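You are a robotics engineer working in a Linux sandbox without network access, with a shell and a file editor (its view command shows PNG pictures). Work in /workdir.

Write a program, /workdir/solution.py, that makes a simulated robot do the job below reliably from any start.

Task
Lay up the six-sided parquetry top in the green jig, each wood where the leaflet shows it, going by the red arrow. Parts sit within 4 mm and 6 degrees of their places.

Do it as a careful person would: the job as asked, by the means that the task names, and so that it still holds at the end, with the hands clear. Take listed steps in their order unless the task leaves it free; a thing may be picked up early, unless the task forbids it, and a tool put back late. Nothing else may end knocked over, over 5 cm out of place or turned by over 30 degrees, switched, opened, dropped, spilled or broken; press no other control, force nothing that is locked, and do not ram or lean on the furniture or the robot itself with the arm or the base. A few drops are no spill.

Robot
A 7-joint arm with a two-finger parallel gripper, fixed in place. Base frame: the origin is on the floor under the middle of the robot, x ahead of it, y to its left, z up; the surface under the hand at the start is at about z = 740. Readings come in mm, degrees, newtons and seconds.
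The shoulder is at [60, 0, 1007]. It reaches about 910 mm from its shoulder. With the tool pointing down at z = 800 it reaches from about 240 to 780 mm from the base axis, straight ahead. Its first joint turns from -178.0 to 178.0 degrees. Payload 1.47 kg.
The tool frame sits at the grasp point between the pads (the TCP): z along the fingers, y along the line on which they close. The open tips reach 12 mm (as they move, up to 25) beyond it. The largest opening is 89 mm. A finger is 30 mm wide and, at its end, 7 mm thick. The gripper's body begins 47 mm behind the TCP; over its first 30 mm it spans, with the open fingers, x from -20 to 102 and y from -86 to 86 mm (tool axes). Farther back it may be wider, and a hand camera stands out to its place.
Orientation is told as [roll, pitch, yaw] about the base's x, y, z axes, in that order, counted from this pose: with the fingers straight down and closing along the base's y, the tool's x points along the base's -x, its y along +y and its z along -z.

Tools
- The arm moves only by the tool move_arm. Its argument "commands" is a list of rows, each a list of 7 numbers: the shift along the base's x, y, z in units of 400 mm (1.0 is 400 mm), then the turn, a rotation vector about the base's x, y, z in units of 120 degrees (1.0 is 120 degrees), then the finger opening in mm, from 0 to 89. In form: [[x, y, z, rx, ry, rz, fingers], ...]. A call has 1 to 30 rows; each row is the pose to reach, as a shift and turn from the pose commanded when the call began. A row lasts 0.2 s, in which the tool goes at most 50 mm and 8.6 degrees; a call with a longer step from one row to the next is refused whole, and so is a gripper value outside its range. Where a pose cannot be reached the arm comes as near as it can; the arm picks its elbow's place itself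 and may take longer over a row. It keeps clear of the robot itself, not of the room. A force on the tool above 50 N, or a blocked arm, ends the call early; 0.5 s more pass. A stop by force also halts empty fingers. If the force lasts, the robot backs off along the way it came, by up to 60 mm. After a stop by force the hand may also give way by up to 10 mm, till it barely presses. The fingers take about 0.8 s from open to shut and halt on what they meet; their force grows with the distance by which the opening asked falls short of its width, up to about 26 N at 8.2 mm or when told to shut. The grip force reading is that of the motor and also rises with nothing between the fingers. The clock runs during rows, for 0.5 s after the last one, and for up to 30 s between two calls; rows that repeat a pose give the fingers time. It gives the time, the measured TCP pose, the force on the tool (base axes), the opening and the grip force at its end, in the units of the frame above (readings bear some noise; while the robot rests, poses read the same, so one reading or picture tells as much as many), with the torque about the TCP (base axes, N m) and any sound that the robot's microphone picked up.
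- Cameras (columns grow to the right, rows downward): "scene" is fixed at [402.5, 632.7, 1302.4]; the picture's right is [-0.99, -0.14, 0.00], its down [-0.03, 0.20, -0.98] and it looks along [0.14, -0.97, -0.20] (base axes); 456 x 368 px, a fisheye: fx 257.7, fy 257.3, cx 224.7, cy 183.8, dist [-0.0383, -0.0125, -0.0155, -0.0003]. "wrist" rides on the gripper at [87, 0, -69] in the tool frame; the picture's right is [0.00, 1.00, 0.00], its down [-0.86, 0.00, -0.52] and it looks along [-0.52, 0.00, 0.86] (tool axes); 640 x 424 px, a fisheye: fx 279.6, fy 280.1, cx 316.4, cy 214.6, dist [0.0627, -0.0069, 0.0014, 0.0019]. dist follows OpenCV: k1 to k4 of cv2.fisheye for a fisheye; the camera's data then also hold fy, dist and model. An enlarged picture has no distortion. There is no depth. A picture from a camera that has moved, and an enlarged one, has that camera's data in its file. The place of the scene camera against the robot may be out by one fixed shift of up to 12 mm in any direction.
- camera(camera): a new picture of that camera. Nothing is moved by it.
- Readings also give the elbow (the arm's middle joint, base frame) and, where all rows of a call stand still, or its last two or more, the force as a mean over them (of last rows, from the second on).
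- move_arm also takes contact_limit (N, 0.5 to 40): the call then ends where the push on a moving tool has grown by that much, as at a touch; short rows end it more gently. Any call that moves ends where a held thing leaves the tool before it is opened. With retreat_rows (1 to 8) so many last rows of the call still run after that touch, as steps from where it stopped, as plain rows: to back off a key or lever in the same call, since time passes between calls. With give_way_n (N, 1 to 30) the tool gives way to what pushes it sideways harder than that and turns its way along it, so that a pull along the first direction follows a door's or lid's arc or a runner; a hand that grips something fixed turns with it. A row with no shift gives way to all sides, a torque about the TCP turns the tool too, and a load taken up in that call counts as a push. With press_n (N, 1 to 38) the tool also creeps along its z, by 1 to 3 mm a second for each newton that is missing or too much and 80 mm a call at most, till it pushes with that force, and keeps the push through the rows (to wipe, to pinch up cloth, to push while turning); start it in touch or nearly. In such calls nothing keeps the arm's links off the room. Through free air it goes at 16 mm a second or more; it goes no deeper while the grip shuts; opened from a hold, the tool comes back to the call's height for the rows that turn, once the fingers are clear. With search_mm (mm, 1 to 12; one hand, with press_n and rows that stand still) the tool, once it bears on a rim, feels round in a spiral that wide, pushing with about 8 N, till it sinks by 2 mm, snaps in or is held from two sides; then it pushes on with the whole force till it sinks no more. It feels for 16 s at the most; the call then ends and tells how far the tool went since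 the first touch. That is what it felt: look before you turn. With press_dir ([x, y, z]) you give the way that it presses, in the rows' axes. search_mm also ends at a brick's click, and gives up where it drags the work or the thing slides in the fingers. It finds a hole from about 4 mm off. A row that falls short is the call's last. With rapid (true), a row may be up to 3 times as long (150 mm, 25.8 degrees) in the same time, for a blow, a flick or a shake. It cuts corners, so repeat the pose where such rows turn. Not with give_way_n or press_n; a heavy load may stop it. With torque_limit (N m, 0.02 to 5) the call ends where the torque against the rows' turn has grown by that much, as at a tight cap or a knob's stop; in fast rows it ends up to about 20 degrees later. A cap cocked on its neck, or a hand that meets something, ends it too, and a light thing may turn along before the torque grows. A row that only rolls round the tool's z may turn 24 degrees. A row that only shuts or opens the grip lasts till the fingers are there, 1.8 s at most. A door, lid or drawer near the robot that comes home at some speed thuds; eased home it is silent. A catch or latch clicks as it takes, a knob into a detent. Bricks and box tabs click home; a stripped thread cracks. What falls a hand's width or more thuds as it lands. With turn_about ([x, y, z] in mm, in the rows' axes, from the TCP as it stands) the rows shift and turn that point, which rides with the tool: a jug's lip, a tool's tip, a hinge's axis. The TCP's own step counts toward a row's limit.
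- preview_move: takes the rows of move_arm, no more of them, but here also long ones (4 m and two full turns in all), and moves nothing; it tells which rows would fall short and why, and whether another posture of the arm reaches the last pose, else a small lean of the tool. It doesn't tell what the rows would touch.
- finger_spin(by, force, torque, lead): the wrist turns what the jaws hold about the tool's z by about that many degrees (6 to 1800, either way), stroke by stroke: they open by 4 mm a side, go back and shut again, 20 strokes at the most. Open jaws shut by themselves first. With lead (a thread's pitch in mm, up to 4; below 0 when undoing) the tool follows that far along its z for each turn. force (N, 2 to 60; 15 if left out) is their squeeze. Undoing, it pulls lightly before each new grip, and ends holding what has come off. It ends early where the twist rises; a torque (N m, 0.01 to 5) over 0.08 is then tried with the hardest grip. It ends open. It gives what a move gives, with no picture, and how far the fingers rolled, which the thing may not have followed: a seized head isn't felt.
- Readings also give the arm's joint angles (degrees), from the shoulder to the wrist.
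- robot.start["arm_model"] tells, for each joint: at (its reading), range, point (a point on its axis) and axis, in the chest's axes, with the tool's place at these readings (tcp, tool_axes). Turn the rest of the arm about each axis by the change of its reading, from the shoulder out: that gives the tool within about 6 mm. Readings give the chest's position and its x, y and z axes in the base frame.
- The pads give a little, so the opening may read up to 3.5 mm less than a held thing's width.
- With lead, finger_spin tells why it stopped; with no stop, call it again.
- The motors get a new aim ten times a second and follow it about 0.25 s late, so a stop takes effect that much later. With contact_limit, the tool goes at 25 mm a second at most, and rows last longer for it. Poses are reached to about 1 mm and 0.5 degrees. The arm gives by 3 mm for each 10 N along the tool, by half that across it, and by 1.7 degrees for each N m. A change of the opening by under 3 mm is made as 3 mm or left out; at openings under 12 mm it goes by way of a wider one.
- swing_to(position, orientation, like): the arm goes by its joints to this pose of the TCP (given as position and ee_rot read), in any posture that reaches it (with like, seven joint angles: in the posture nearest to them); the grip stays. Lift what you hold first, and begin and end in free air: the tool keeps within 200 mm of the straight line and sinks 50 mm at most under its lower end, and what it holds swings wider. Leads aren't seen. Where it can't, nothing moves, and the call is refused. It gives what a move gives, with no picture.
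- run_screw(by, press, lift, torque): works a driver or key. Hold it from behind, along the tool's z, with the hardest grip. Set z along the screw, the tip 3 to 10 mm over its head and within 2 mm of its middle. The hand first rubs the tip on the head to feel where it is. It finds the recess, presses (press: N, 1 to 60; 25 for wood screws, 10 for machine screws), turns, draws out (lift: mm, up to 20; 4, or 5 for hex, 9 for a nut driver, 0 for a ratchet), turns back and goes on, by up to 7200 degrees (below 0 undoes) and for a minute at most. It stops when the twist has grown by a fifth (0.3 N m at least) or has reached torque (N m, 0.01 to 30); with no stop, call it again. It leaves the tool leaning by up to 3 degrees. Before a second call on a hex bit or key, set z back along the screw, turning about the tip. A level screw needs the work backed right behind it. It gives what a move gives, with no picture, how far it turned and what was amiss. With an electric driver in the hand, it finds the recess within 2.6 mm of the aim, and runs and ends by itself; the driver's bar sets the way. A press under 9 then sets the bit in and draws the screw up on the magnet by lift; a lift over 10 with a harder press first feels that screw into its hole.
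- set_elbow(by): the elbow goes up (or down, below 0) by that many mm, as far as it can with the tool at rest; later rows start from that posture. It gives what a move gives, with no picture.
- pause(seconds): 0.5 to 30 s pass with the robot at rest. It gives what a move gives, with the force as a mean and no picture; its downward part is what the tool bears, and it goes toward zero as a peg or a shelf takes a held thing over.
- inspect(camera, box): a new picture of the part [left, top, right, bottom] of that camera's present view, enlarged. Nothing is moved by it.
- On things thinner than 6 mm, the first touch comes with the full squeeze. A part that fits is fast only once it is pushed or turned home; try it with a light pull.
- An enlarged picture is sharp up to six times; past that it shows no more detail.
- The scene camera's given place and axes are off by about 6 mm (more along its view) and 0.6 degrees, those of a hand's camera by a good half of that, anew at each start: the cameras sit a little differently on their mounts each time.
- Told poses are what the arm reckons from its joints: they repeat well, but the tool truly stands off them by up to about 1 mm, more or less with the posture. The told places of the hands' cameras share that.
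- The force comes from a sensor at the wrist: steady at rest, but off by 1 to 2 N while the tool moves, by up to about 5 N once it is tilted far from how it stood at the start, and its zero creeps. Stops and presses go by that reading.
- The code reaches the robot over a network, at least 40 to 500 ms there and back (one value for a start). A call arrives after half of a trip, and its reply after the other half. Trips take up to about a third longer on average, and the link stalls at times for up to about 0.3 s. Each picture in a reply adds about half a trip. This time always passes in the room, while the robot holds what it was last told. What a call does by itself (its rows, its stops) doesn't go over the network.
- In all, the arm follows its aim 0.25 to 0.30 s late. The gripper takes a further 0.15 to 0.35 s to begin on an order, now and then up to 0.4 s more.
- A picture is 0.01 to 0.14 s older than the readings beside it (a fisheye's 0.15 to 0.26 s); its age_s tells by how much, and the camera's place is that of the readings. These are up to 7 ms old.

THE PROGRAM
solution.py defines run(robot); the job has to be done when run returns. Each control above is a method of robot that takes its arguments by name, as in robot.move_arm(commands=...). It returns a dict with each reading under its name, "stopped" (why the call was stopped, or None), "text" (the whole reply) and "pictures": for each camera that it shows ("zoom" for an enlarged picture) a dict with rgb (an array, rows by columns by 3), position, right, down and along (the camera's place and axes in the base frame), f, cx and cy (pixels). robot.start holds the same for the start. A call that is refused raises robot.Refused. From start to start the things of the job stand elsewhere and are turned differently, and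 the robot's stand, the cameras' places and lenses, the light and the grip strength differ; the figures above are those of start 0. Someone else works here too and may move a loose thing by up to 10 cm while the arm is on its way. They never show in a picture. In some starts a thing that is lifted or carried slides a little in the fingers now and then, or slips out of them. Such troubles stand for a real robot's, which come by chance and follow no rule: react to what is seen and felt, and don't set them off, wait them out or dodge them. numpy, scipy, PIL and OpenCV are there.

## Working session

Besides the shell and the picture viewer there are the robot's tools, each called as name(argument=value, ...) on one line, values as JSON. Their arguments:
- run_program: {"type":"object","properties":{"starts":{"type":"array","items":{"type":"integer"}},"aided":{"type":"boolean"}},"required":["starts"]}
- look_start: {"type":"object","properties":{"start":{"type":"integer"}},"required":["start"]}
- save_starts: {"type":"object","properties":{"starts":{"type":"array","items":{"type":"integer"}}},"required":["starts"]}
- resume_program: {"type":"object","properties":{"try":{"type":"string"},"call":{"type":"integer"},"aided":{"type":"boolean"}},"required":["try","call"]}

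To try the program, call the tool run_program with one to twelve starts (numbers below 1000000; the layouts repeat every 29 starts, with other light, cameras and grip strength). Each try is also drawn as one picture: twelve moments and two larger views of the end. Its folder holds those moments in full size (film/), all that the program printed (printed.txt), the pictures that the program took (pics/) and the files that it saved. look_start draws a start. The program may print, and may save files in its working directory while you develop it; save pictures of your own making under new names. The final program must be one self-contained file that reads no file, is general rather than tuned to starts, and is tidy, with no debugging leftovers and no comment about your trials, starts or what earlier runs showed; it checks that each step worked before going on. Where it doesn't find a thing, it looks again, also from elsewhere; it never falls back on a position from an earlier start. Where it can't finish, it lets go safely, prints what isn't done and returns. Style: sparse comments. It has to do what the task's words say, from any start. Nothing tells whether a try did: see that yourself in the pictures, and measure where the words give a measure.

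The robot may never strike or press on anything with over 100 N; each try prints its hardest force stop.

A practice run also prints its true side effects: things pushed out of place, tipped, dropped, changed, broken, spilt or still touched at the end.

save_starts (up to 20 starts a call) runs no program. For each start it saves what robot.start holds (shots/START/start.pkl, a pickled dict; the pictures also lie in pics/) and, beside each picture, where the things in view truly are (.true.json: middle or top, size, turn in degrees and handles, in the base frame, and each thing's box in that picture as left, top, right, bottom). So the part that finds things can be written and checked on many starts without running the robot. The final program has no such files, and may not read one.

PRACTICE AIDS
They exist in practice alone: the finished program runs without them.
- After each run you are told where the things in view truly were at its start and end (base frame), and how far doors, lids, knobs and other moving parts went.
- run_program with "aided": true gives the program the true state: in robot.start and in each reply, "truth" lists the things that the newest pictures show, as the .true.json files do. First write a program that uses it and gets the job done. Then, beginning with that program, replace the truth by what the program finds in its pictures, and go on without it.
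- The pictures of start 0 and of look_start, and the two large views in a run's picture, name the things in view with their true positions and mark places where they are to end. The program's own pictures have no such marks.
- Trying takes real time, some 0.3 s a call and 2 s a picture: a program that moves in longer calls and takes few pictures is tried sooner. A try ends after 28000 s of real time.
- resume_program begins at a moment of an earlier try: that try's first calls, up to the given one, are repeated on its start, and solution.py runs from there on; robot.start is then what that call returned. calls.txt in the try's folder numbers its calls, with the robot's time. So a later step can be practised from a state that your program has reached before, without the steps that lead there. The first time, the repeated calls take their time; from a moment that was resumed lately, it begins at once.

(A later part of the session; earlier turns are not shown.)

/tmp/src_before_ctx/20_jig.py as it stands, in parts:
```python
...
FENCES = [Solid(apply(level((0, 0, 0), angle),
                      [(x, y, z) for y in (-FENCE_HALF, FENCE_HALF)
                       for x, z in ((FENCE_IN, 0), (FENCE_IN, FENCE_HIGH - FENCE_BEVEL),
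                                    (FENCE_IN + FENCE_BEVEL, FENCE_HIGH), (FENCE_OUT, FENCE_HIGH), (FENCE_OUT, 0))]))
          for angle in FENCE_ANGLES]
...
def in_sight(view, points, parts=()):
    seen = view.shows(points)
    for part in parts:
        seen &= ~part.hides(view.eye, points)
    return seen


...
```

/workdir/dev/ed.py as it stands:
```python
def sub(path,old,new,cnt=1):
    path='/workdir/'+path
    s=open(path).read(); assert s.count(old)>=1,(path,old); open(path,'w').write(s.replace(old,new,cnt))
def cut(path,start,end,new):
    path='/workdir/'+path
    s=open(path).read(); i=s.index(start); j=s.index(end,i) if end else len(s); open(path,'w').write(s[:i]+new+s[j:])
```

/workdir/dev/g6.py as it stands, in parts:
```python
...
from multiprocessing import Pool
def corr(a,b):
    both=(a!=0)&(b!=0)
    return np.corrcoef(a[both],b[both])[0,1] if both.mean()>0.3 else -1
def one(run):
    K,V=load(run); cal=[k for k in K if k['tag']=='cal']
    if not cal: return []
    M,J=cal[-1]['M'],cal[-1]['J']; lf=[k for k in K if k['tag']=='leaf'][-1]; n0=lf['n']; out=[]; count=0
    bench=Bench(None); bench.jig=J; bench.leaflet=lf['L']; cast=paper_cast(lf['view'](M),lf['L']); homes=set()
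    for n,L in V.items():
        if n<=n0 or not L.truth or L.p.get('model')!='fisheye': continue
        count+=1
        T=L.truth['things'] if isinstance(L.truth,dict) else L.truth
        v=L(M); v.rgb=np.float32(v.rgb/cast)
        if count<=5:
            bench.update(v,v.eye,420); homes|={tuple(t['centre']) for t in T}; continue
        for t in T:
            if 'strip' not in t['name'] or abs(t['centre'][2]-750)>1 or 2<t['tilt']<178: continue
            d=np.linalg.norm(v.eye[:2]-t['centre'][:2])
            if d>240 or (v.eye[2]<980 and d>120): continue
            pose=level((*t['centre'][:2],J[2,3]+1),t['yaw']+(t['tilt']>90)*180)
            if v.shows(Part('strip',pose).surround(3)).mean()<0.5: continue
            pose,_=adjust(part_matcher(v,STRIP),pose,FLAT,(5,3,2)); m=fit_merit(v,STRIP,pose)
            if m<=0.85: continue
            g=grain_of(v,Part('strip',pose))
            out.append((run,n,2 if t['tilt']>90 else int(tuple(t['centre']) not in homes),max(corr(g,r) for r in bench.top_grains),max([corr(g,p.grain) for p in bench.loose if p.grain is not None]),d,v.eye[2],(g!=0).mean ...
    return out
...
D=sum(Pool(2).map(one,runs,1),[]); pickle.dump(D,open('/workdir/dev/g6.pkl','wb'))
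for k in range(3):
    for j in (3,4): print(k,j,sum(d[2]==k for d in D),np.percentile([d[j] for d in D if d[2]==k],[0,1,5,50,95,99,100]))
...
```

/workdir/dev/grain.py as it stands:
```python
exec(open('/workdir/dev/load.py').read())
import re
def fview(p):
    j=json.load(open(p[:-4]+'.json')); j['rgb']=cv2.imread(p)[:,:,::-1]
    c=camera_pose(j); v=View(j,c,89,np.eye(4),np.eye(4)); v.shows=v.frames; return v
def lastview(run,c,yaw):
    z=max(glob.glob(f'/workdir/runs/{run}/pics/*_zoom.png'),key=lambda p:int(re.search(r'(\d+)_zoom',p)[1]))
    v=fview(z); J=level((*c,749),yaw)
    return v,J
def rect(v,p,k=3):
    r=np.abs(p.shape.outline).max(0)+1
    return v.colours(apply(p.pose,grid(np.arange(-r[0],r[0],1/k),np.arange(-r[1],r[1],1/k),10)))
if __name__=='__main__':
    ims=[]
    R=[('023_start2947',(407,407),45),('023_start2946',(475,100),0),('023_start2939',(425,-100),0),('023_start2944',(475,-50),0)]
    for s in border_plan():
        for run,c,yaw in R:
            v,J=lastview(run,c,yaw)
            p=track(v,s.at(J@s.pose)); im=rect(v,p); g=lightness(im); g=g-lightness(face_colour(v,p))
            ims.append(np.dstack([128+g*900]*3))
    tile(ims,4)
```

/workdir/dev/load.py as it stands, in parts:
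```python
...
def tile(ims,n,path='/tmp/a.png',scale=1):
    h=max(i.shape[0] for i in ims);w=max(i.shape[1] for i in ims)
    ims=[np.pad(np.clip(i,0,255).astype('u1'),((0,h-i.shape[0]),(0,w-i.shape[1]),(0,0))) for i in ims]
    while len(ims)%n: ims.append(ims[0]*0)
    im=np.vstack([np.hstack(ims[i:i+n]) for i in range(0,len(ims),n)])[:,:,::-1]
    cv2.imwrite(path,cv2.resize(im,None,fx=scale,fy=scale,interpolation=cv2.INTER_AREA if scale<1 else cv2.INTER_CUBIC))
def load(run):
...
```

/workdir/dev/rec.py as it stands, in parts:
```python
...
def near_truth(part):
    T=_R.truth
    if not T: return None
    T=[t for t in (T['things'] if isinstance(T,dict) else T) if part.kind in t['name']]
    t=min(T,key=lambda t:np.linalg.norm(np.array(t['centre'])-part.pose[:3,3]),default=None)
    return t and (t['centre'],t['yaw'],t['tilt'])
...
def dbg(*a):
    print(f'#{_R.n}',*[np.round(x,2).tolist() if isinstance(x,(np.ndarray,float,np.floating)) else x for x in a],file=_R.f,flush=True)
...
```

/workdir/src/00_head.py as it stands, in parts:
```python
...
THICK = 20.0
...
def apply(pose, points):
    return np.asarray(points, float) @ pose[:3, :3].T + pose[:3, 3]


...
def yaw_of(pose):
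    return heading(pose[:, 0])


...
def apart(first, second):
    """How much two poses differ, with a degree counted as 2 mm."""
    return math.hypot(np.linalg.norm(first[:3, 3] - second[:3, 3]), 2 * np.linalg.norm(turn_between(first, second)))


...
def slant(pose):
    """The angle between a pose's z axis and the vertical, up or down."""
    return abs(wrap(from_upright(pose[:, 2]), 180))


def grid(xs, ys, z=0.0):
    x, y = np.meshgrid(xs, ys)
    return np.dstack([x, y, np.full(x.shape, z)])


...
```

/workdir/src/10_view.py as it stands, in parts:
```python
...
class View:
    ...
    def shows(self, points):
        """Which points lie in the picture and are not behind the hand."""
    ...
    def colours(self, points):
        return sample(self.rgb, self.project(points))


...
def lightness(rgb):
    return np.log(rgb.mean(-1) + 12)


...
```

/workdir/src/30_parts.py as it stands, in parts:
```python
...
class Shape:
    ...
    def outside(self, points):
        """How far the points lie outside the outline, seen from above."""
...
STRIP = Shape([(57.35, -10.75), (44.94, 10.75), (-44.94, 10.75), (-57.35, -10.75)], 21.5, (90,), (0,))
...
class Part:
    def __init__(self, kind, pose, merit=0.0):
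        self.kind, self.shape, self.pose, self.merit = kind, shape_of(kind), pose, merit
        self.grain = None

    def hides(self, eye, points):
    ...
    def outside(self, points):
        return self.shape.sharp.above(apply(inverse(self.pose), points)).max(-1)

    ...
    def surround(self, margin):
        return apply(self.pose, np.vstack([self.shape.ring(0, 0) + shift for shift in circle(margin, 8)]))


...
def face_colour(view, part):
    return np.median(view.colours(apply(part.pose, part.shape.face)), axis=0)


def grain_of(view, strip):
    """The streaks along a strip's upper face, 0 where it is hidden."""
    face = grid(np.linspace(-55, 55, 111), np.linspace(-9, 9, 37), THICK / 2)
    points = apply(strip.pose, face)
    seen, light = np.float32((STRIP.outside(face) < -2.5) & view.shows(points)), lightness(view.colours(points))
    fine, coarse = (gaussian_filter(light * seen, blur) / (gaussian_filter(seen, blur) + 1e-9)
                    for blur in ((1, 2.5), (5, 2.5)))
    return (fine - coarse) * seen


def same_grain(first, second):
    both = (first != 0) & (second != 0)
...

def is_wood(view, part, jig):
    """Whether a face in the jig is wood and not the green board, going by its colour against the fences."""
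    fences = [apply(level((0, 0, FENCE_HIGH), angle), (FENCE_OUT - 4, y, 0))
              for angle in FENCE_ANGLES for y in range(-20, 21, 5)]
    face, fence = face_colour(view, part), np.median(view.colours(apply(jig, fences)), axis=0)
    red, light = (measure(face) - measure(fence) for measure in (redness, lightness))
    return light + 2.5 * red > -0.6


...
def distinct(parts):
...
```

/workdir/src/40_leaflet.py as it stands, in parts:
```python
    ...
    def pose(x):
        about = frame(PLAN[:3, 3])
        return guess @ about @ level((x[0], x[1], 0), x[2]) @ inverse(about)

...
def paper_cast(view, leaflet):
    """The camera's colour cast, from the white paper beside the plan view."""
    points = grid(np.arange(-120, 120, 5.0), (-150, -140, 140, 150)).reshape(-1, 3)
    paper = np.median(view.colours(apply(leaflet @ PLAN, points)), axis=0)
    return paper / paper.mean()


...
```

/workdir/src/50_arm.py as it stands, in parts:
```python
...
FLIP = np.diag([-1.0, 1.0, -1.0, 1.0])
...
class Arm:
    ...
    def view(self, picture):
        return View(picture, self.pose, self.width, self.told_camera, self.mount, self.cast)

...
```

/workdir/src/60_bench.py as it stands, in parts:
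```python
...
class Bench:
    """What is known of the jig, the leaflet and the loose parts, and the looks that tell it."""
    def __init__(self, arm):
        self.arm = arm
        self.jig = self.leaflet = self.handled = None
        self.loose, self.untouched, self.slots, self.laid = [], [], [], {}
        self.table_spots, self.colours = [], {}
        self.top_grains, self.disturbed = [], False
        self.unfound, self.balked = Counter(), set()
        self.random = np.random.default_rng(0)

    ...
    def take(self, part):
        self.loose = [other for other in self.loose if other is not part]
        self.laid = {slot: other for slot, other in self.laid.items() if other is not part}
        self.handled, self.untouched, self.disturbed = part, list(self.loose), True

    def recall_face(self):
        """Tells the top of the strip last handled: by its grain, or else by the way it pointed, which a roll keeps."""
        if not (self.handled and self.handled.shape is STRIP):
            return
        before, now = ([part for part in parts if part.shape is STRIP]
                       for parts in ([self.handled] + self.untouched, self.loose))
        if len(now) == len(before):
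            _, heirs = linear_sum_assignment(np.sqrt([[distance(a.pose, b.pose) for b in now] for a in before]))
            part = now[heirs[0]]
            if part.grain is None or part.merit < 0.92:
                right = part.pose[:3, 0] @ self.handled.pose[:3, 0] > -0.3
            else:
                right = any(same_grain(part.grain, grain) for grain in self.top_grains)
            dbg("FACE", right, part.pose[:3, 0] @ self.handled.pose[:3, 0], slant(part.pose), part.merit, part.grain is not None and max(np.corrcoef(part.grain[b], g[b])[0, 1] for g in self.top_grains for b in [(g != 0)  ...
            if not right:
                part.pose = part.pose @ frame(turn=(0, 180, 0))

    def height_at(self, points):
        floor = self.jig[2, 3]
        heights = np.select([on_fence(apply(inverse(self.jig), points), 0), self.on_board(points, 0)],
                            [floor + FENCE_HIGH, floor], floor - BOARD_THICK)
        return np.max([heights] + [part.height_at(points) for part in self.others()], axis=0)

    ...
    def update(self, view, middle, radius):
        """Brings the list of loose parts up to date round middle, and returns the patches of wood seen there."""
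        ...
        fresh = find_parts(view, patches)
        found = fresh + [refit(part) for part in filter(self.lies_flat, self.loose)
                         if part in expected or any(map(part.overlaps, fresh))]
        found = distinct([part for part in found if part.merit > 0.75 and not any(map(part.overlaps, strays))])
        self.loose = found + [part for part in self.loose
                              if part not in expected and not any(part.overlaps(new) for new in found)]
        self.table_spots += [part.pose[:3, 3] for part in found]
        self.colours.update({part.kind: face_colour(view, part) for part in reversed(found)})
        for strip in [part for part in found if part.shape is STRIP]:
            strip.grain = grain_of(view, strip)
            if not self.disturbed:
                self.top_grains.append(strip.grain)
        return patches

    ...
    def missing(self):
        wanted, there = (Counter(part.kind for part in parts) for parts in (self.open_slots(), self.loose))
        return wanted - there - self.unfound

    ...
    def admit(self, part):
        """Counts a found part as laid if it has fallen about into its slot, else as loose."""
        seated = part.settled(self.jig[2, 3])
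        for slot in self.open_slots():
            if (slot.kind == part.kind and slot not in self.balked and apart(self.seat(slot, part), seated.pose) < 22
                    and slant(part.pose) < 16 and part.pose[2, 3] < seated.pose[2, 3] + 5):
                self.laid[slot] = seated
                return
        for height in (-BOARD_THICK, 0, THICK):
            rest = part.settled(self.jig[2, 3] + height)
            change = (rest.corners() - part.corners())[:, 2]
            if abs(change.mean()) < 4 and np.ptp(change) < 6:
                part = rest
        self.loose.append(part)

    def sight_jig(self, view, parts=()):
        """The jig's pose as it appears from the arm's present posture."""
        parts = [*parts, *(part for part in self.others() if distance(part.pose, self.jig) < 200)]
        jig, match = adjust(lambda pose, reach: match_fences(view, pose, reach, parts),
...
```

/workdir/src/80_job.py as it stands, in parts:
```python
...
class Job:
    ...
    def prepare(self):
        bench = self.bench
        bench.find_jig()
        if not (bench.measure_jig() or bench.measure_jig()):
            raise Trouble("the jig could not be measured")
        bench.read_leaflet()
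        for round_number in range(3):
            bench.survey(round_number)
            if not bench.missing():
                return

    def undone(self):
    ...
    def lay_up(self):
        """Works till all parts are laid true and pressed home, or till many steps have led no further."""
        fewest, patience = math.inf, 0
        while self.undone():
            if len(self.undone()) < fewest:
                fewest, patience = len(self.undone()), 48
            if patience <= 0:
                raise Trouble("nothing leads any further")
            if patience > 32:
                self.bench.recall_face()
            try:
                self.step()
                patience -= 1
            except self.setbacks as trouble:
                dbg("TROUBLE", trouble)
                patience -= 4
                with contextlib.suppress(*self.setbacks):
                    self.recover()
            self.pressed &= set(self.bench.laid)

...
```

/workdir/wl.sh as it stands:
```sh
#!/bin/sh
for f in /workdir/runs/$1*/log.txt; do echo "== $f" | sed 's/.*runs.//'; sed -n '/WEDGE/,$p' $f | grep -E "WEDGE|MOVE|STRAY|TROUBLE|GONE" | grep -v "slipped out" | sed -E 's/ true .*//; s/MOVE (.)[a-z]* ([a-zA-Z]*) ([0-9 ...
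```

run_program(starts=[71,73,60], aided=true)

```text
start 71: the program ran to its end; ended at 1630 s after 1000 calls; force stops 0; side effects: none; picture: runs/030_start71/film.png
truly, at the start (base frame, mm): mitred border strip middle [80.0, 458.0, 750.0], turned 38.0 degrees; mitred border strip middle [424.0, 574.0, 750.0], turned 151.0 degrees; mitred border strip middle [259.0, 659.0, 750.0], turned -43.0 degrees; mitred border strip middle [613.0, 414.0, 750.0], turned 147.0 degrees; mitred border strip middle [572.0, 111.0, 750.0], turned 105.0 degrees; mitred border strip middle [681.0, 324.0, 750.0], turned -147.0 degrees; maple lozenge middle [-116.0, 674.0, 750.0], turned -104.0 degrees; maple lozenge middle [66.0, 669.0, 750.0], turned -132.0 degrees; maple lozenge middle [486.0, 54.0, 750.0], turned 65.0 degrees; maple lozenge middle [206.0, 595.0, 750.0], turned 172.0 degrees; cherry lozenge middle [527.0, 342.0, 750.0], turned -38.0 degrees; cherry lozenge middle [308.0, 177.0, 750.0], turned -87.0 degrees; cherry lozenge middle [435.0, 138.0, 750.0], turned 85.0 degrees; cherry lozenge middle [168.0, 810.0, 750.0], turned 47.0 degrees; walnut lozenge middle [216.0, 272.0, 750.0], turned -96.0 degrees; walnut lozenge middle [405.0, 340.0, 750.0], turned 61.0 degrees
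truly, at the end (base frame, mm): mitred border strip middle [364.0, 379.0, 759.0], turned 45.0 degrees; mitred border strip middle [277.0, 356.0, 759.0], turned -15.0 degrees; mitred border strip middle [238.0, 506.0, 759.0], turned -135.0 degrees; mitred border strip middle [214.0, 419.0, 759.0], turned -75.0 degrees; mitred border strip middle [324.0, 528.0, 759.0], turned 165.0 degrees; mitred border strip middle [387.0, 465.0, 759.0], turned 105.0 degrees; maple lozenge middle [252.0, 393.0, 759.0], turned -45.0 degrees; maple lozenge middle [349.0, 490.0, 759.0], turned 135.0 degrees; maple lozenge middle [328.0, 415.0, 759.0], turned 136.0 degrees; maple lozenge middle [273.0, 468.0, 759.0], turned 135.0 degrees; cherry lozenge middle [290.0, 403.0, 759.0], turned -105.0 degrees; cherry lozenge middle [366.0, 424.0, 759.0], turned -105.0 degrees; cherry lozenge middle [312.0, 479.0, 759.0], turned 75.0 degrees; cherry lozenge middle [235.0, 460.0, 759.0], turned 75.0 degrees; walnut lozenge middle [318.0, 376.0, 759.0], turned -166.0 degrees; walnut lozenge middle [283.0, 507.0, 759.0], turned 14.0 degrees

start 73: the program ran to its end; ended at 1910 s after 1222 calls; force stops 0; side effects: none; picture: runs/030_start73/film.png
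truly, at the start (base frame, mm): mitred border strip middle [750.0, 247.0, 750.0], turned 66.0 degrees; mitred border strip middle [453.0, 169.0, 750.0], turned 81.0 degrees; mitred border strip middle [674.0, 352.0, 750.0], turned 109.0 degrees; mitred border strip middle [592.0, -250.0, 750.0], turned -94.0 degrees; mitred border strip middle [684.0, -195.0, 750.0], turned -80.0 degrees; mitred border strip middle [494.0, -545.0, 750.0], turned -119.0 degrees; maple lozenge middle [631.0, 246.0, 750.0], turned 163.0 degrees; maple lozenge middle [368.0, 366.0, 750.0], turned -150.0 degrees; maple lozenge middle [322.0, -400.0, 750.0], turned 148.0 degrees; maple lozenge middle [542.0, 388.0, 750.0], turned 53.0 degrees; cherry lozenge middle [606.0, -437.0, 750.0], turned 163.0 degrees; cherry lozenge middle [318.0, -231.0, 750.0], turned -101.0 degrees; cherry lozenge middle [518.0, -242.0, 750.0], turned -43.0 degrees; cherry lozenge middle [643.0, -3.0, 750.0], turned 62.0 degrees; walnut lozenge middle [362.0, 133.0, 750.0], turned 68.0 degrees; walnut lozenge middle [413.0, -314.0, 750.0], turned -9.0 degrees
truly, at the end (base frame, mm): mitred border strip middle [398.0, -5.0, 759.0], turned -120.0 degrees; mitred border strip middle [397.0, -95.0, 759.0], turned -60.0 degrees; mitred border strip middle [552.0, -5.0, 759.0], turned 120.0 degrees; mitred border strip middle [475.0, -139.0, 759.0], turned 0.0 degrees; mitred border strip middle [553.0, -94.0, 759.0], turned 60.0 degrees; mitred border strip middle [475.0, 39.0, 759.0], turned -180.0 degrees; maple lozenge middle [407.0, -50.0, 759.0], turned -90.0 degrees; maple lozenge middle [475.0, -90.0, 759.0], turned -89.0 degrees; maple lozenge middle [475.0, -10.0, 759.0], turned 90.0 degrees;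 maple lozenge middle [543.0, -50.0, 759.0], turned 90.0 degrees; cherry lozenge middle [510.0, -109.0, 759.0], turned 30.0 degrees; cherry lozenge middle [509.0, -29.0, 759.0], turned 30.0 degrees; cherry lozenge middle [441.0, 9.0, 759.0], turned 30.0 degrees; cherry lozenge middle [441.0, -69.0, 759.0], turned 29.0 degrees; walnut lozenge middle [442.0, -29.0, 759.0], turned -30.0 degrees; walnut lozenge middle [509.0, 9.0, 759.0], turned -30.0 degrees

start 60: the program ran to its end; ended at 2237 s after 1318 calls; force stops 0; side effects: none; picture: runs/030_start60/film.png
truly, at the start (base frame, mm): mitred border strip middle [657.0, 294.0, 750.0], turned -137.0 degrees; mitred border strip middle [514.0, 184.0, 750.0], turned -6.0 degrees; mitred border strip middle [424.0, 417.0, 750.0], turned 91.0 degrees; mitred border strip middle [510.0, -255.0, 750.0], turned -102.0 degrees; mitred border strip middle [590.0, -498.0, 750.0], turned -7.0 degrees; mitred border strip middle [675.0, -393.0, 750.0], turned -177.0 degrees; maple lozenge middle [553.0, 116.0, 750.0], turned -178.0 degrees; maple lozenge middle [305.0, 140.0, 750.0], turned 114.0 degrees; maple lozenge middle [392.0, -248.0, 750.0], turned -179.0 degrees; maple lozenge middle [399.0, 162.0, 750.0], turned -119.0 degrees; cherry lozenge middle [603.0, -141.0, 750.0], turned 58.0 degrees; cherry lozenge middle [255.0, -98.0, 750.0], turned -120.0 degrees; cherry lozenge middle [286.0, -247.0, 750.0], turned -58.0 degrees; cherry lozenge middle [523.0, 398.0, 750.0], turned -141.0 degrees; walnut lozenge middle [212.0, 303.0, 750.0], turned -102.0 degrees; walnut lozenge middle [473.0, -371.0, 750.0], turned 179.0 degrees
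truly, at the end (base frame, mm): mitred border strip middle [502.0, -5.0, 759.0], turned 120.0 degrees; mitred border strip middle [347.0, -94.0, 759.0], turned -60.0 degrees; mitred border strip middle [503.0, -94.0, 759.0], turned 60.0 degrees; mitred border strip middle [425.0, -139.0, 759.0], turned 0.0 degrees; mitred border strip middle [426.0, 39.0, 759.0], turned 0.0 degrees; mitred border strip middle [348.0, -5.0, 759.0], turned -120.0 degrees; maple lozenge middle [357.0, -50.0, 759.0], turned 90.0 degrees; maple lozenge middle [426.0, -90.0, 759.0], turned 90.0 degrees; maple lozenge middle [494.0, -50.0, 759.0], turned -90.0 degrees; maple lozenge middle [426.0, -11.0, 759.0], turned -88.0 degrees; cherry lozenge middle [459.0, -32.0, 759.0], turned -149.0 degrees; cherry lozenge middle [392.0, 10.0, 759.0], turned -150.0 degrees; cherry lozenge middle [459.0, -109.0, 759.0], turned 30.0 degrees; cherry lozenge middle [391.0, -70.0, 759.0], turned -151.0 degrees; walnut lozenge middle [390.0, -108.0, 759.0], turned 148.0 degrees; walnut lozenge middle [460.0, 9.0, 759.0], turned 150.0 degrees
```

```bash
cd /workdir && ./wl.sh 030
```

```text
030_start60/log.txt
;#536 Wc1;stray(0.83 z778 t0);c-shift 19;c-lay 15
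#573 Wc1;stray(0.81 z770 t58);#588 c-PLUCK 19;c-lay 16
#610 Wc1;stray(0.74 z758 t3);c-tidy 18;w-lay 15
#647 Ww4;stray(0.85 z770 t24);#662 w-PLUCK 20;c-tidy 20;c-tidy 20;w-lay 17
#703 Ww4;stray(0.85 z777 t41);#718 w-PLUCK 20;stray(0.79 z759 t88);w-shift 58;w-lay 18
#757 Ww4;stray(0.74 z767 t34);#772 w-PLUCK 20;m-tidy 19;c-tidy 20;c-tidy 20;w-lay 16;c-tidy 18;w-lay 18
#851 Ww3;stray(0.84 z769 t28);#866 w-PLUCK 18;c-tidy 18;c-tidy 20;c-tidy 18;w-lay 17
#915 Ww3;stray(0.84 z780 t3);w-shift 19;c-tidy 18;w-lay 17
#962 Ww3;stray(0.78 z767 t32);#977 w-PLUCK 19;c-tidy 18;c-tidy 18;c-tidy 18;w-lay 17;w-lay 19
#1046 Ww2;stray(0.73 z777 t57);w-shift 103;w-lay 17
#1083 Ww2;stray(0.78 z770 t28);#1098 w-PLUCK 20;w-lay 17
#1120 Ww2;stray(0.8 z769 t25);#1135 w-PLUCK 20;m-tidy 19;w-lay 20;m-tidy 19;w-lay 23
#1195 Ww1;stray(0.83 z778 t3);w-shift 18;w-lay 15
#1232 Ww1;stray(0.81 z771 t29);#1247 w-PLUCK 18;w-lay 15
#1269 Ww1;stray(0.8 z779 t1);w-shift 18;w-lay 19;
030_start71/log.txt
;#394 Wc1;stray(0.72 z767 t88);c-shift 63;c-lay 20
#431 Wc1;stray(0.9 z767 t39);#446 c-PLUCK 23;m-tidy 24;c-lay 21
#477 Wc1;stray(0.75 z767 t88);c-shift 63;c-lay 20;stray(0.9 z749 t0);c-tidy 21;c-lay 24;w-lay 14
#563 Ww4;stray(0.67 z768 t28);#578 w-PLUCK 23;m-tidy 22;c-tidy 22;c-tidy 24;w-lay 18
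#627 Ww4;stray(0.71 z761 t12);w-lay 20
#655 Ww3;stray(0.71 z771 t34);#670 w-PLUCK 21;w-lay 17
#692 Ww3;stray(0.8 z777 t45);w-shift 133;w-lay 17
#732 Ww3;stray(0.87 z779 t1);w-shift 21;w-lay 17;w-lay 21;stray(0.84 z750 t1);w-lay 21
#806 Ww2;stray(0.8 z779 t1);w-shift 24;w-lay 22
#843 Ww2;stray(0.82 z778 t38);#858 w-PLUCK 24;w-lay 21
#880 Ww2;stray(0.8 z776 t69);w-shift 85;w-lay 20;w-lay 30
#943 Ww1;stray(0.76 z773 t27);w-shift 42;w-lay 22
#980 Ww1;stray(0.72 z762 t12);
030_start73/log.txt
;#388 Wc1;stray(0.78 z768 t38);#403 c-PLUCK 21;c-lay 19
#425 Wc1;stray(0.77 z767 t33);c-shift 38;c-lay 19
#462 Wc1;stray(0.8 z767 t32);c-shift 96;c-tidy 20;c-lay 21;w-lay 15
#532 Ww4;stray(0.73 z770 t31);#548 w-PLUCK 23;c-tidy 21;m-tidy 20;w-lay 16
#592 Ww4;stray(0.74 z769 t33);#607 w-PLUCK 22;c-tidy 21;m-tidy 20;c-tidy 21;w-lay 18
#656 Ww4;stray(0.81 z777 t40);#671 w-PLUCK 21;m-tidy 20;m-tidy 20;w-lay 15;w-lay 18
#731 Ww3;stray(0.85 z778 t39);#746 w-PLUCK 20;c-tidy 20;w-lay 15
#777 Ww3;stray(0.76 z768 t37);#792 w-PLUCK 20;c-tidy 20;c-tidy 20;c-tidy 21;c-tidy 20;w-lay 15
#850 Ww3;stray(0.75 z771 t29);#865 w-PLUCK 20;c-tidy 20;c-tidy 20;w-lay 15;w-lay 19
#925 Ww2;stray(0.72 z766 t39);#940 w-PLUCK 20;m-tidy 21;w-lay 17
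#971 Ww2;stray(0.79 z768 t31);#986 w-PLUCK 20;m-tidy 21;w-lay 18
#1017 Ww2;stray(0.78 z767 t36);#1032 w-PLUCK 20;m-tidy 21;m-tidy 21;w-lay 17;w-lay 21
#1092 Ww1;stray(0.8 z771 t25);#1107 w-PLUCK 21;w-lay 19
#1129 Ww1;stray(0.83 z776 t50);w-shift 120;w-lay 19
#1166 Ww1;stray(0.79 z779 t1);stray(0.7 z761 t5);w-shift 22;w-lay 19;
```

```bash
cd /workdir && grep -E "MOVE strip|STRAY strip|TROUBLE|GONE|FACE|survey" runs/030_start60/log.txt | awk '{n=$1; sub(/#/,"",n); if (n+0<420) print}' | sed -E 's/([0-9])\.[0-9]+,/\1,/g; s/ lean 0.0//; s/ open.*//; s/ true.*//' | cut -c1-110
```

```text
#38 survey {'strip': 5, 'maple': 4, 'cherry': 4, 'walnut': 4} [419, 339, 555, 494]
#51 survey {'strip': 6, 'maple': 4, 'cherry': 4, 'walnut': 4} [554, 492, 340, 419]
#53 MOVE strip lay 13 [514, 184, 750, -0, -0, -6.31] r 490
#57 TROUBLE the grip missed
#64 STRAY strip 0.87 [488, 230, 748.99] yaw -5.86 tilt 1.99
#70 MOVE strip lay 13 [489, 230, 750, -0, -0, -6.12] r 487
#90 MOVE strip lay 13 [509, -254, 750, 0, -0, -101.81] r 517
#110 MOVE strip lay 14 [424, 416, 750, -0, 0, 90.74] r 553
#116 TROUBLE a part slipped out of the fingers
#123 STRAY strip 0.91 [429, 391, 749.53] yaw 88.67 tilt 0.44
#127 FACE True 1.0 0.0 1.0 0.98 ([429, 392, 750.0], 89, 0)
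#129 MOVE strip lay 14 [428, 392, 750, -0, 0, 88.72] r 538
#149 MOVE strip lay 17 [656, 294, 750, 0, 0, -137.03] r 665
#169 MOVE strip shift 28 [589, -498, 750, 0, -0, -6.59] r 727 lean 10.0
#174 TROUBLE a part slipped out of the fingers
#181 STRAY strip 0.81 [566, -337, 750.31] yaw -25.0 tilt 1.28
#185 FACE False 0.79 0.0 0.95 0.41 ([566, -338, 750.0], -25, 0)
#186 MOVE strip shift 72 [566, -337, 750, 38, 175, -0.0] r 608
#204 STRAY strip 0.84 [553, -299, 750.72] yaw 95.38 tilt 89.59
#204 FACE True 1.0 90.0 0.84 False ([553, -300, 751.0], -85, 90)
#205 MOVE strip shift 70 [553, -299, 750, 66, 73, 73.23] r 577
#217 FACE False 1.0 0.0 1.0 0.37 ([553, -301, 750.0], -84, 180)
#218 MOVE strip shift 71 [553, -300, 750, -133, 120, -0.0] r 578
#222 TROUBLE the grip missed
#229 STRAY strip 0.88 [517, -305, 750.34] yaw 95.55 tilt 3.83
#235 MOVE strip lay 14 [517, -305, 750, -0, -0, 95.88] r 550
#255 MOVE strip shift 28 [674, -392, 750, 0, -0, -176.49] r 729 lean 10.0
#267 FACE True 1.0 0.0 1.0 0.97 ([600, -320, 750.0], -176, 0)
#269 MOVE strip lay 16 [600, -319, 750, 0, -0, -176.29] r 628
```

```bash
cd /workdir && cat > dev/g7.py <<'E'
__name__='x'; exec(open('/workdir/dev/grain.py').read())
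K,V=load('030_start60'); cal=[k for k in K if k['tag']=='cal'][-1]; M,J=cal['M'],cal['J']; lf=[k for k in K if k['tag']=='leaf'][-1]
bench=Bench(None); bench.jig=J; bench.leaflet=lf['L']; cast=paper_cast(lf['view'](M),lf['L']); ims=[]; G={}
for n,L in V.items():
    if n<=lf['n'] or (n>51 and n not in (169,183,185)) or L.p.get('model')!='fisheye': continue
    v=L(M); v.rgb=np.float32(v.rgb/cast); old=list(bench.loose); bench.update(v,v.eye,420)
    print(n,[(p.pose[:2,3].round().tolist(),round(yaw_of(p.pose)),round(p.merit,2)) for p in bench.loose if p.kind=='strip' and p not in old and p.pose[1,3]<-300])
    for p in bench.loose:
        if p.kind=='strip' and p not in old and p.pose[1,3]<-300 and p.pose[0,3]<640:
            G[n]=p.grain; im=rect(v,p); g=lightness(im)-lightness(face_colour(v,p)); ims+=[im,np.dstack([128+g*900]*3)]
for a in G: print(a,[round(np.corrcoef(G[a][(G[a]!=0)&(G[b]!=0)],G[b][(G[a]!=0)&(G[b]!=0)])[0,1],2) for b in G],(G[a]!=0).mean().round(2))
tile(ims,4)
E
python3 dev/g7.py
```

```text
30 [([590.0, -499.0], -7, 1.0)]
32 []
34 []
36 []
38 []
40 []
43 []
45 []
47 []
49 [([674.0, -392.0], -177, 1.0), ([589.0, -497.0], -7, 1.0)]
51 [([589.0, -497.0], -7, 1.0), ([674.0, -392.0], -176, 0.95)]
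169 [([590.0, -498.0], -7, 1.0), ([675.0, -393.0], -177, 1.0)]
183 [([675.0, -393.0], -177, 1.0), ([566.0, -337.0], -25, 0.82)]
30 [np.float64(1.0), np.float64(0.91), np.float64(0.93), np.float64(0.93), np.float64(0.1)] 0.77
49 [np.float64(0.91), np.float64(1.0), np.float64(0.89), np.float64(0.89), np.float64(0.1)] 0.59
51 [np.float64(0.93), np.float64(0.89), np.float64(1.0), np.float64(0.94), np.float64(0.13)] 0.78
169 [np.float64(0.93), np.float64(0.89), np.float64(0.94), np.float64(1.0), np.float64(0.15)] 0.78
183 [np.float64(0.1), np.float64(0.1), np.float64(0.13), np.float64(0.15), np.float64(1.0)] 0.55
```

View /tmp/a.png

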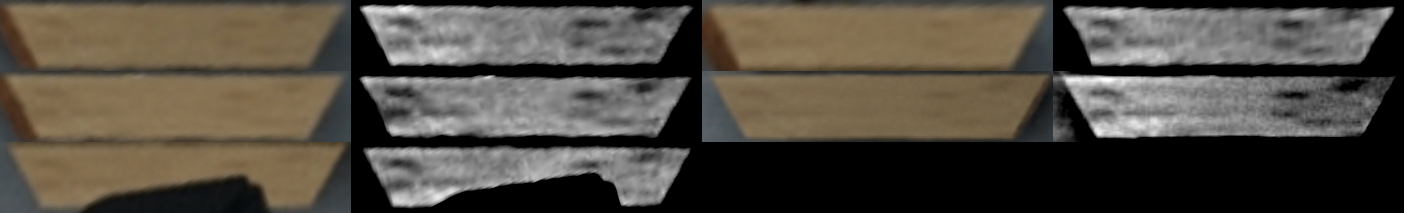

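```bash
cd /workdir && python3 - <<'E'
exec(open('dev/ed.py').read())
sub('src/30_parts.py','''        self.grain = None
''','')
cut('src/30_parts.py','def grain_of(','def is_wood(','''def grain_of(view, strip):
    """The streaks along a strip's upper face, as a unit vector."""
    face = grid(np.linspace(-55, 55, 111), np.linspace(-9, 9, 37), THICK / 2)
    inside, light = np.float32(STRIP.outside(face) < -2.5), lightness(view.colours(apply(strip.pose, face)))
    fine, coarse = (gaussian_filter(light * inside, blur) / (gaussian_filter(inside, blur) + 1e-9)
                    for blur in ((1, 2.5), (5, 2.5)))
    streaks = np.tanh((fine - coarse)[inside > 0] / 0.02)
    return streaks / (np.linalg.norm(streaks) + 1e-9)


''')
sub('src/60_bench.py','self.loose, self.untouched, self.slots','self.loose, self.at_first, self.slots')
sub('src/60_bench.py','self.top_grains, self.disturbed = [], False','self.top_grains, self.minds_faces = {}, True')
sub('src/60_bench.py','self.handled, self.untouched, self.disturbed = part, list(self.loose), True','self.handled = part')
cut('src/60_bench.py','    def recall_face(self):','    def height_at(self','''    def knows_tops(self):
        return len(distinct(self.top_grains)) >= len(FENCES)

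    def tell_face(self, strip, grain):
        """Notes a strip's grain where it first lay; elsewhere, a grain that was never noted is an underside."""
        if not self.at_first or any(apart(strip.pose, part.pose) < 6 for part in self.at_first):
            self.top_grains[strip] = grain
        elif self.minds_faces and self.knows_tops() and all(grain @ top < 0.53 for top in self.top_grains.values()):
            strip.pose = strip.pose @ FLIP
        dbg("FACE", strip.pose[2, 2] > 0, self.knows_tops(), max(grain @ top for top in self.top_grains.values()), near_truth(strip)) if strip not in self.top_grains else None

''')
cut('src/60_bench.py','        for strip in [part for part in found if part.shape is STRIP]','        return patches','''        for part in found:
            if part.shape is STRIP and part.merit > 0.9 and in_sight(view, part.surround(4), strays).all():
                self.tell_face(part, grain_of(view, part))
''')
sub('src/60_bench.py','''                part = rest
''','''                part = rest
        # A strip rolls about its length, so the way it pointed in the hand tells its top when it stands on edge.
        if (self.minds_faces and self.handled and part.shape is STRIP and slant(part.pose) > 60
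                and part.pose[:3, 0] @ self.handled.pose[:3, 0] < 0):
            part.pose = part.pose @ FLIP
''')
sub('src/80_job.py','''            if not bench.missing():
                return
''','''            if not bench.missing() and bench.knows_tops():
                break
        bench.at_first = list(bench.loose)
''')
sub('src/80_job.py','''            if patience > 32:
                self.bench.recall_face()
''','''            self.bench.minds_faces = patience > 28
''')
s=open('dev/g6.py').read()
s=s[:s.index('def corr')]+s[s.index('def one'):]
s=s.replace("if v.shows(Part('strip',pose).surround(3)).mean()<0.5","if not v.shows(Part('strip',pose).surround(4)).all()").replace('m<=0.85','m<=0.81')
s=s.replace("max(corr(g,r) for r in bench.top_grains),max([corr(g,p.grain) for p in bench.loose if p.grain is not None])","max(g@r for r in bench.top_grains.values()),len(distinct(bench.top_grains))")
s=s[:s.index('for k in range(3)')]+'''
print(Counter(dict((d[0],d[4]) for d in D).values())); D=[d for d in D if d[4]>=6]
for k in range(3): print(k,sum(d[2]==k for d in D),np.percentile([d[3] for d in D if d[2]==k],[0,1,5,50,95,99,100]))
for d in D:
    if (d[2]<2 and d[3]<0.63) or (d[2]==2 and d[3]>0.45): dbg(*d)
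'''
s=s.replace("'025')","'025','028','030')")
open('dev/g6.py','w').write(s)
E
grep -n linear_sum_assignment src/*; time timeout 575 python3 dev/g6.py
```

```text
src/00_head.py:13:from scipy.optimize import linear_sum_assignment, minimize
src/40_leaflet.py:59:    pairs = [(triangles[0][i], triangles[1][j]) for i, j in zip(*linear_sum_assignment(joints))]
Counter({6: 62, 5: 5, 4: 1})
0 592 [0.59 0.68 0.78 0.94 0.98 0.98 0.99]
1 290 [0.63 0.71 0.76 0.92 0.97 0.98 0.98]
2 71 [0.04 0.05 0.06 0.23 0.53 0.54 0.54]
016_start103 69 2 0.5099999904632568 6 37.82 1010.63 1.0 1.0 11
016_start103 73 2 0.5400000214576721 6 88.08 905.85 1.0 1.0 11
016_start114 86 2 0.5099999904632568 6 39.21 1009.84 1.0 1.0 11
016_start114 131 2 0.5 6 30.84 1009.71 1.0 1.0 11
016_start114 153 2 0.49000000953674316 6 86.94 902.98 1.0 1.0 11
016_start87 68 2 0.5299999713897705 6 37.4 1009.38 1.0 1.0 8
016_start87 144 2 0.5400000214576721 6 89.22 911.09 1.0 1.0 8
020_start64 67 2 0.5400000214576721 6 50.14 1010.71 1.0 0.96 12
020_start64 99 2 0.5199999809265137 6 31.16 1009.59 1.0 1.0 12
021_start64 48 0 0.6100000143051147 6 197.41 1009.31 1.0 1.0 13
021_start64 81 2 0.5099999904632568 6 23.33 1009.76 1.0 1.0 13
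021_start64 98 2 0.47999998927116394 6 24.13 1010.2 1.0 1.0 13
021_start64 112 2 0.4699999988079071 6 25.76 1009.47 1.0 1.0 13
021_start64 149 0 0.5899999737739563 6 163.64 1009.62 1.0 0.89 13
021_start64 149 2 0.5099999904632568 6 22.89 1009.62 1.0 1.0 13
021_start73 71 2 0.5099999904632568 6 36.34 1010.38 1.0 1.0 8
028_start58 253 1 0.6299999952316284 6 30.33 1011.1 1.0 1.0 9
real	5m29.604s
user	10m16.483s
sys	0m9.812s
```

```bash
cd /workdir && ls && ls src && grep -n "0.53" src/* && cat build.sh && cat dev/mkfinal.py
```

```text
__pycache__
build.sh
dev
ev.sh
lg.sh
pics
runs
shots
solution.py
src
src_bak_final0
src_bak_final1
src_bak_final2
src_bak_final3
start0
wl.sh
00_head.py
10_view.py
15_edges.py
20_jig.py
30_parts.py
35_strays.py
40_leaflet.py
50_arm.py
60_bench.py
70_plan.py
80_job.py
src/60_bench.py:73:        elif self.minds_faces and self.knows_tops() and all(grain @ top < 0.53 for top in self.top_grains.values()):
#!/bin/sh
cd /workdir && cat src/*.py $@ dev/rec.py > solution.py && python3 -m py_compile solution.py
import glob, re
text = "".join(open(p).read() for p in sorted(glob.glob("/workdir/src/*.py")))
lines = [l for l in text.split("\n") if not re.match(r"\s*(dbg|keep)\(", l)]
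text = "\n".join(l.rstrip() for l in lines).rstrip() + "\n"
text = text.replace("except self.setbacks as trouble:", "except self.setbacks:")
assert not re.search(r"\b(dbg|keep|six|near_truth|truth)\(", text)
open("/workdir/solution.py", "w").write(text)
compile(text, "solution.py", "exec")
for n, l in enumerate(text.split("\n"), 1):
    if len(l) > 120:
        print("LONG", n, len(l), l)
print(len(text.split("\n")), "lines")
```

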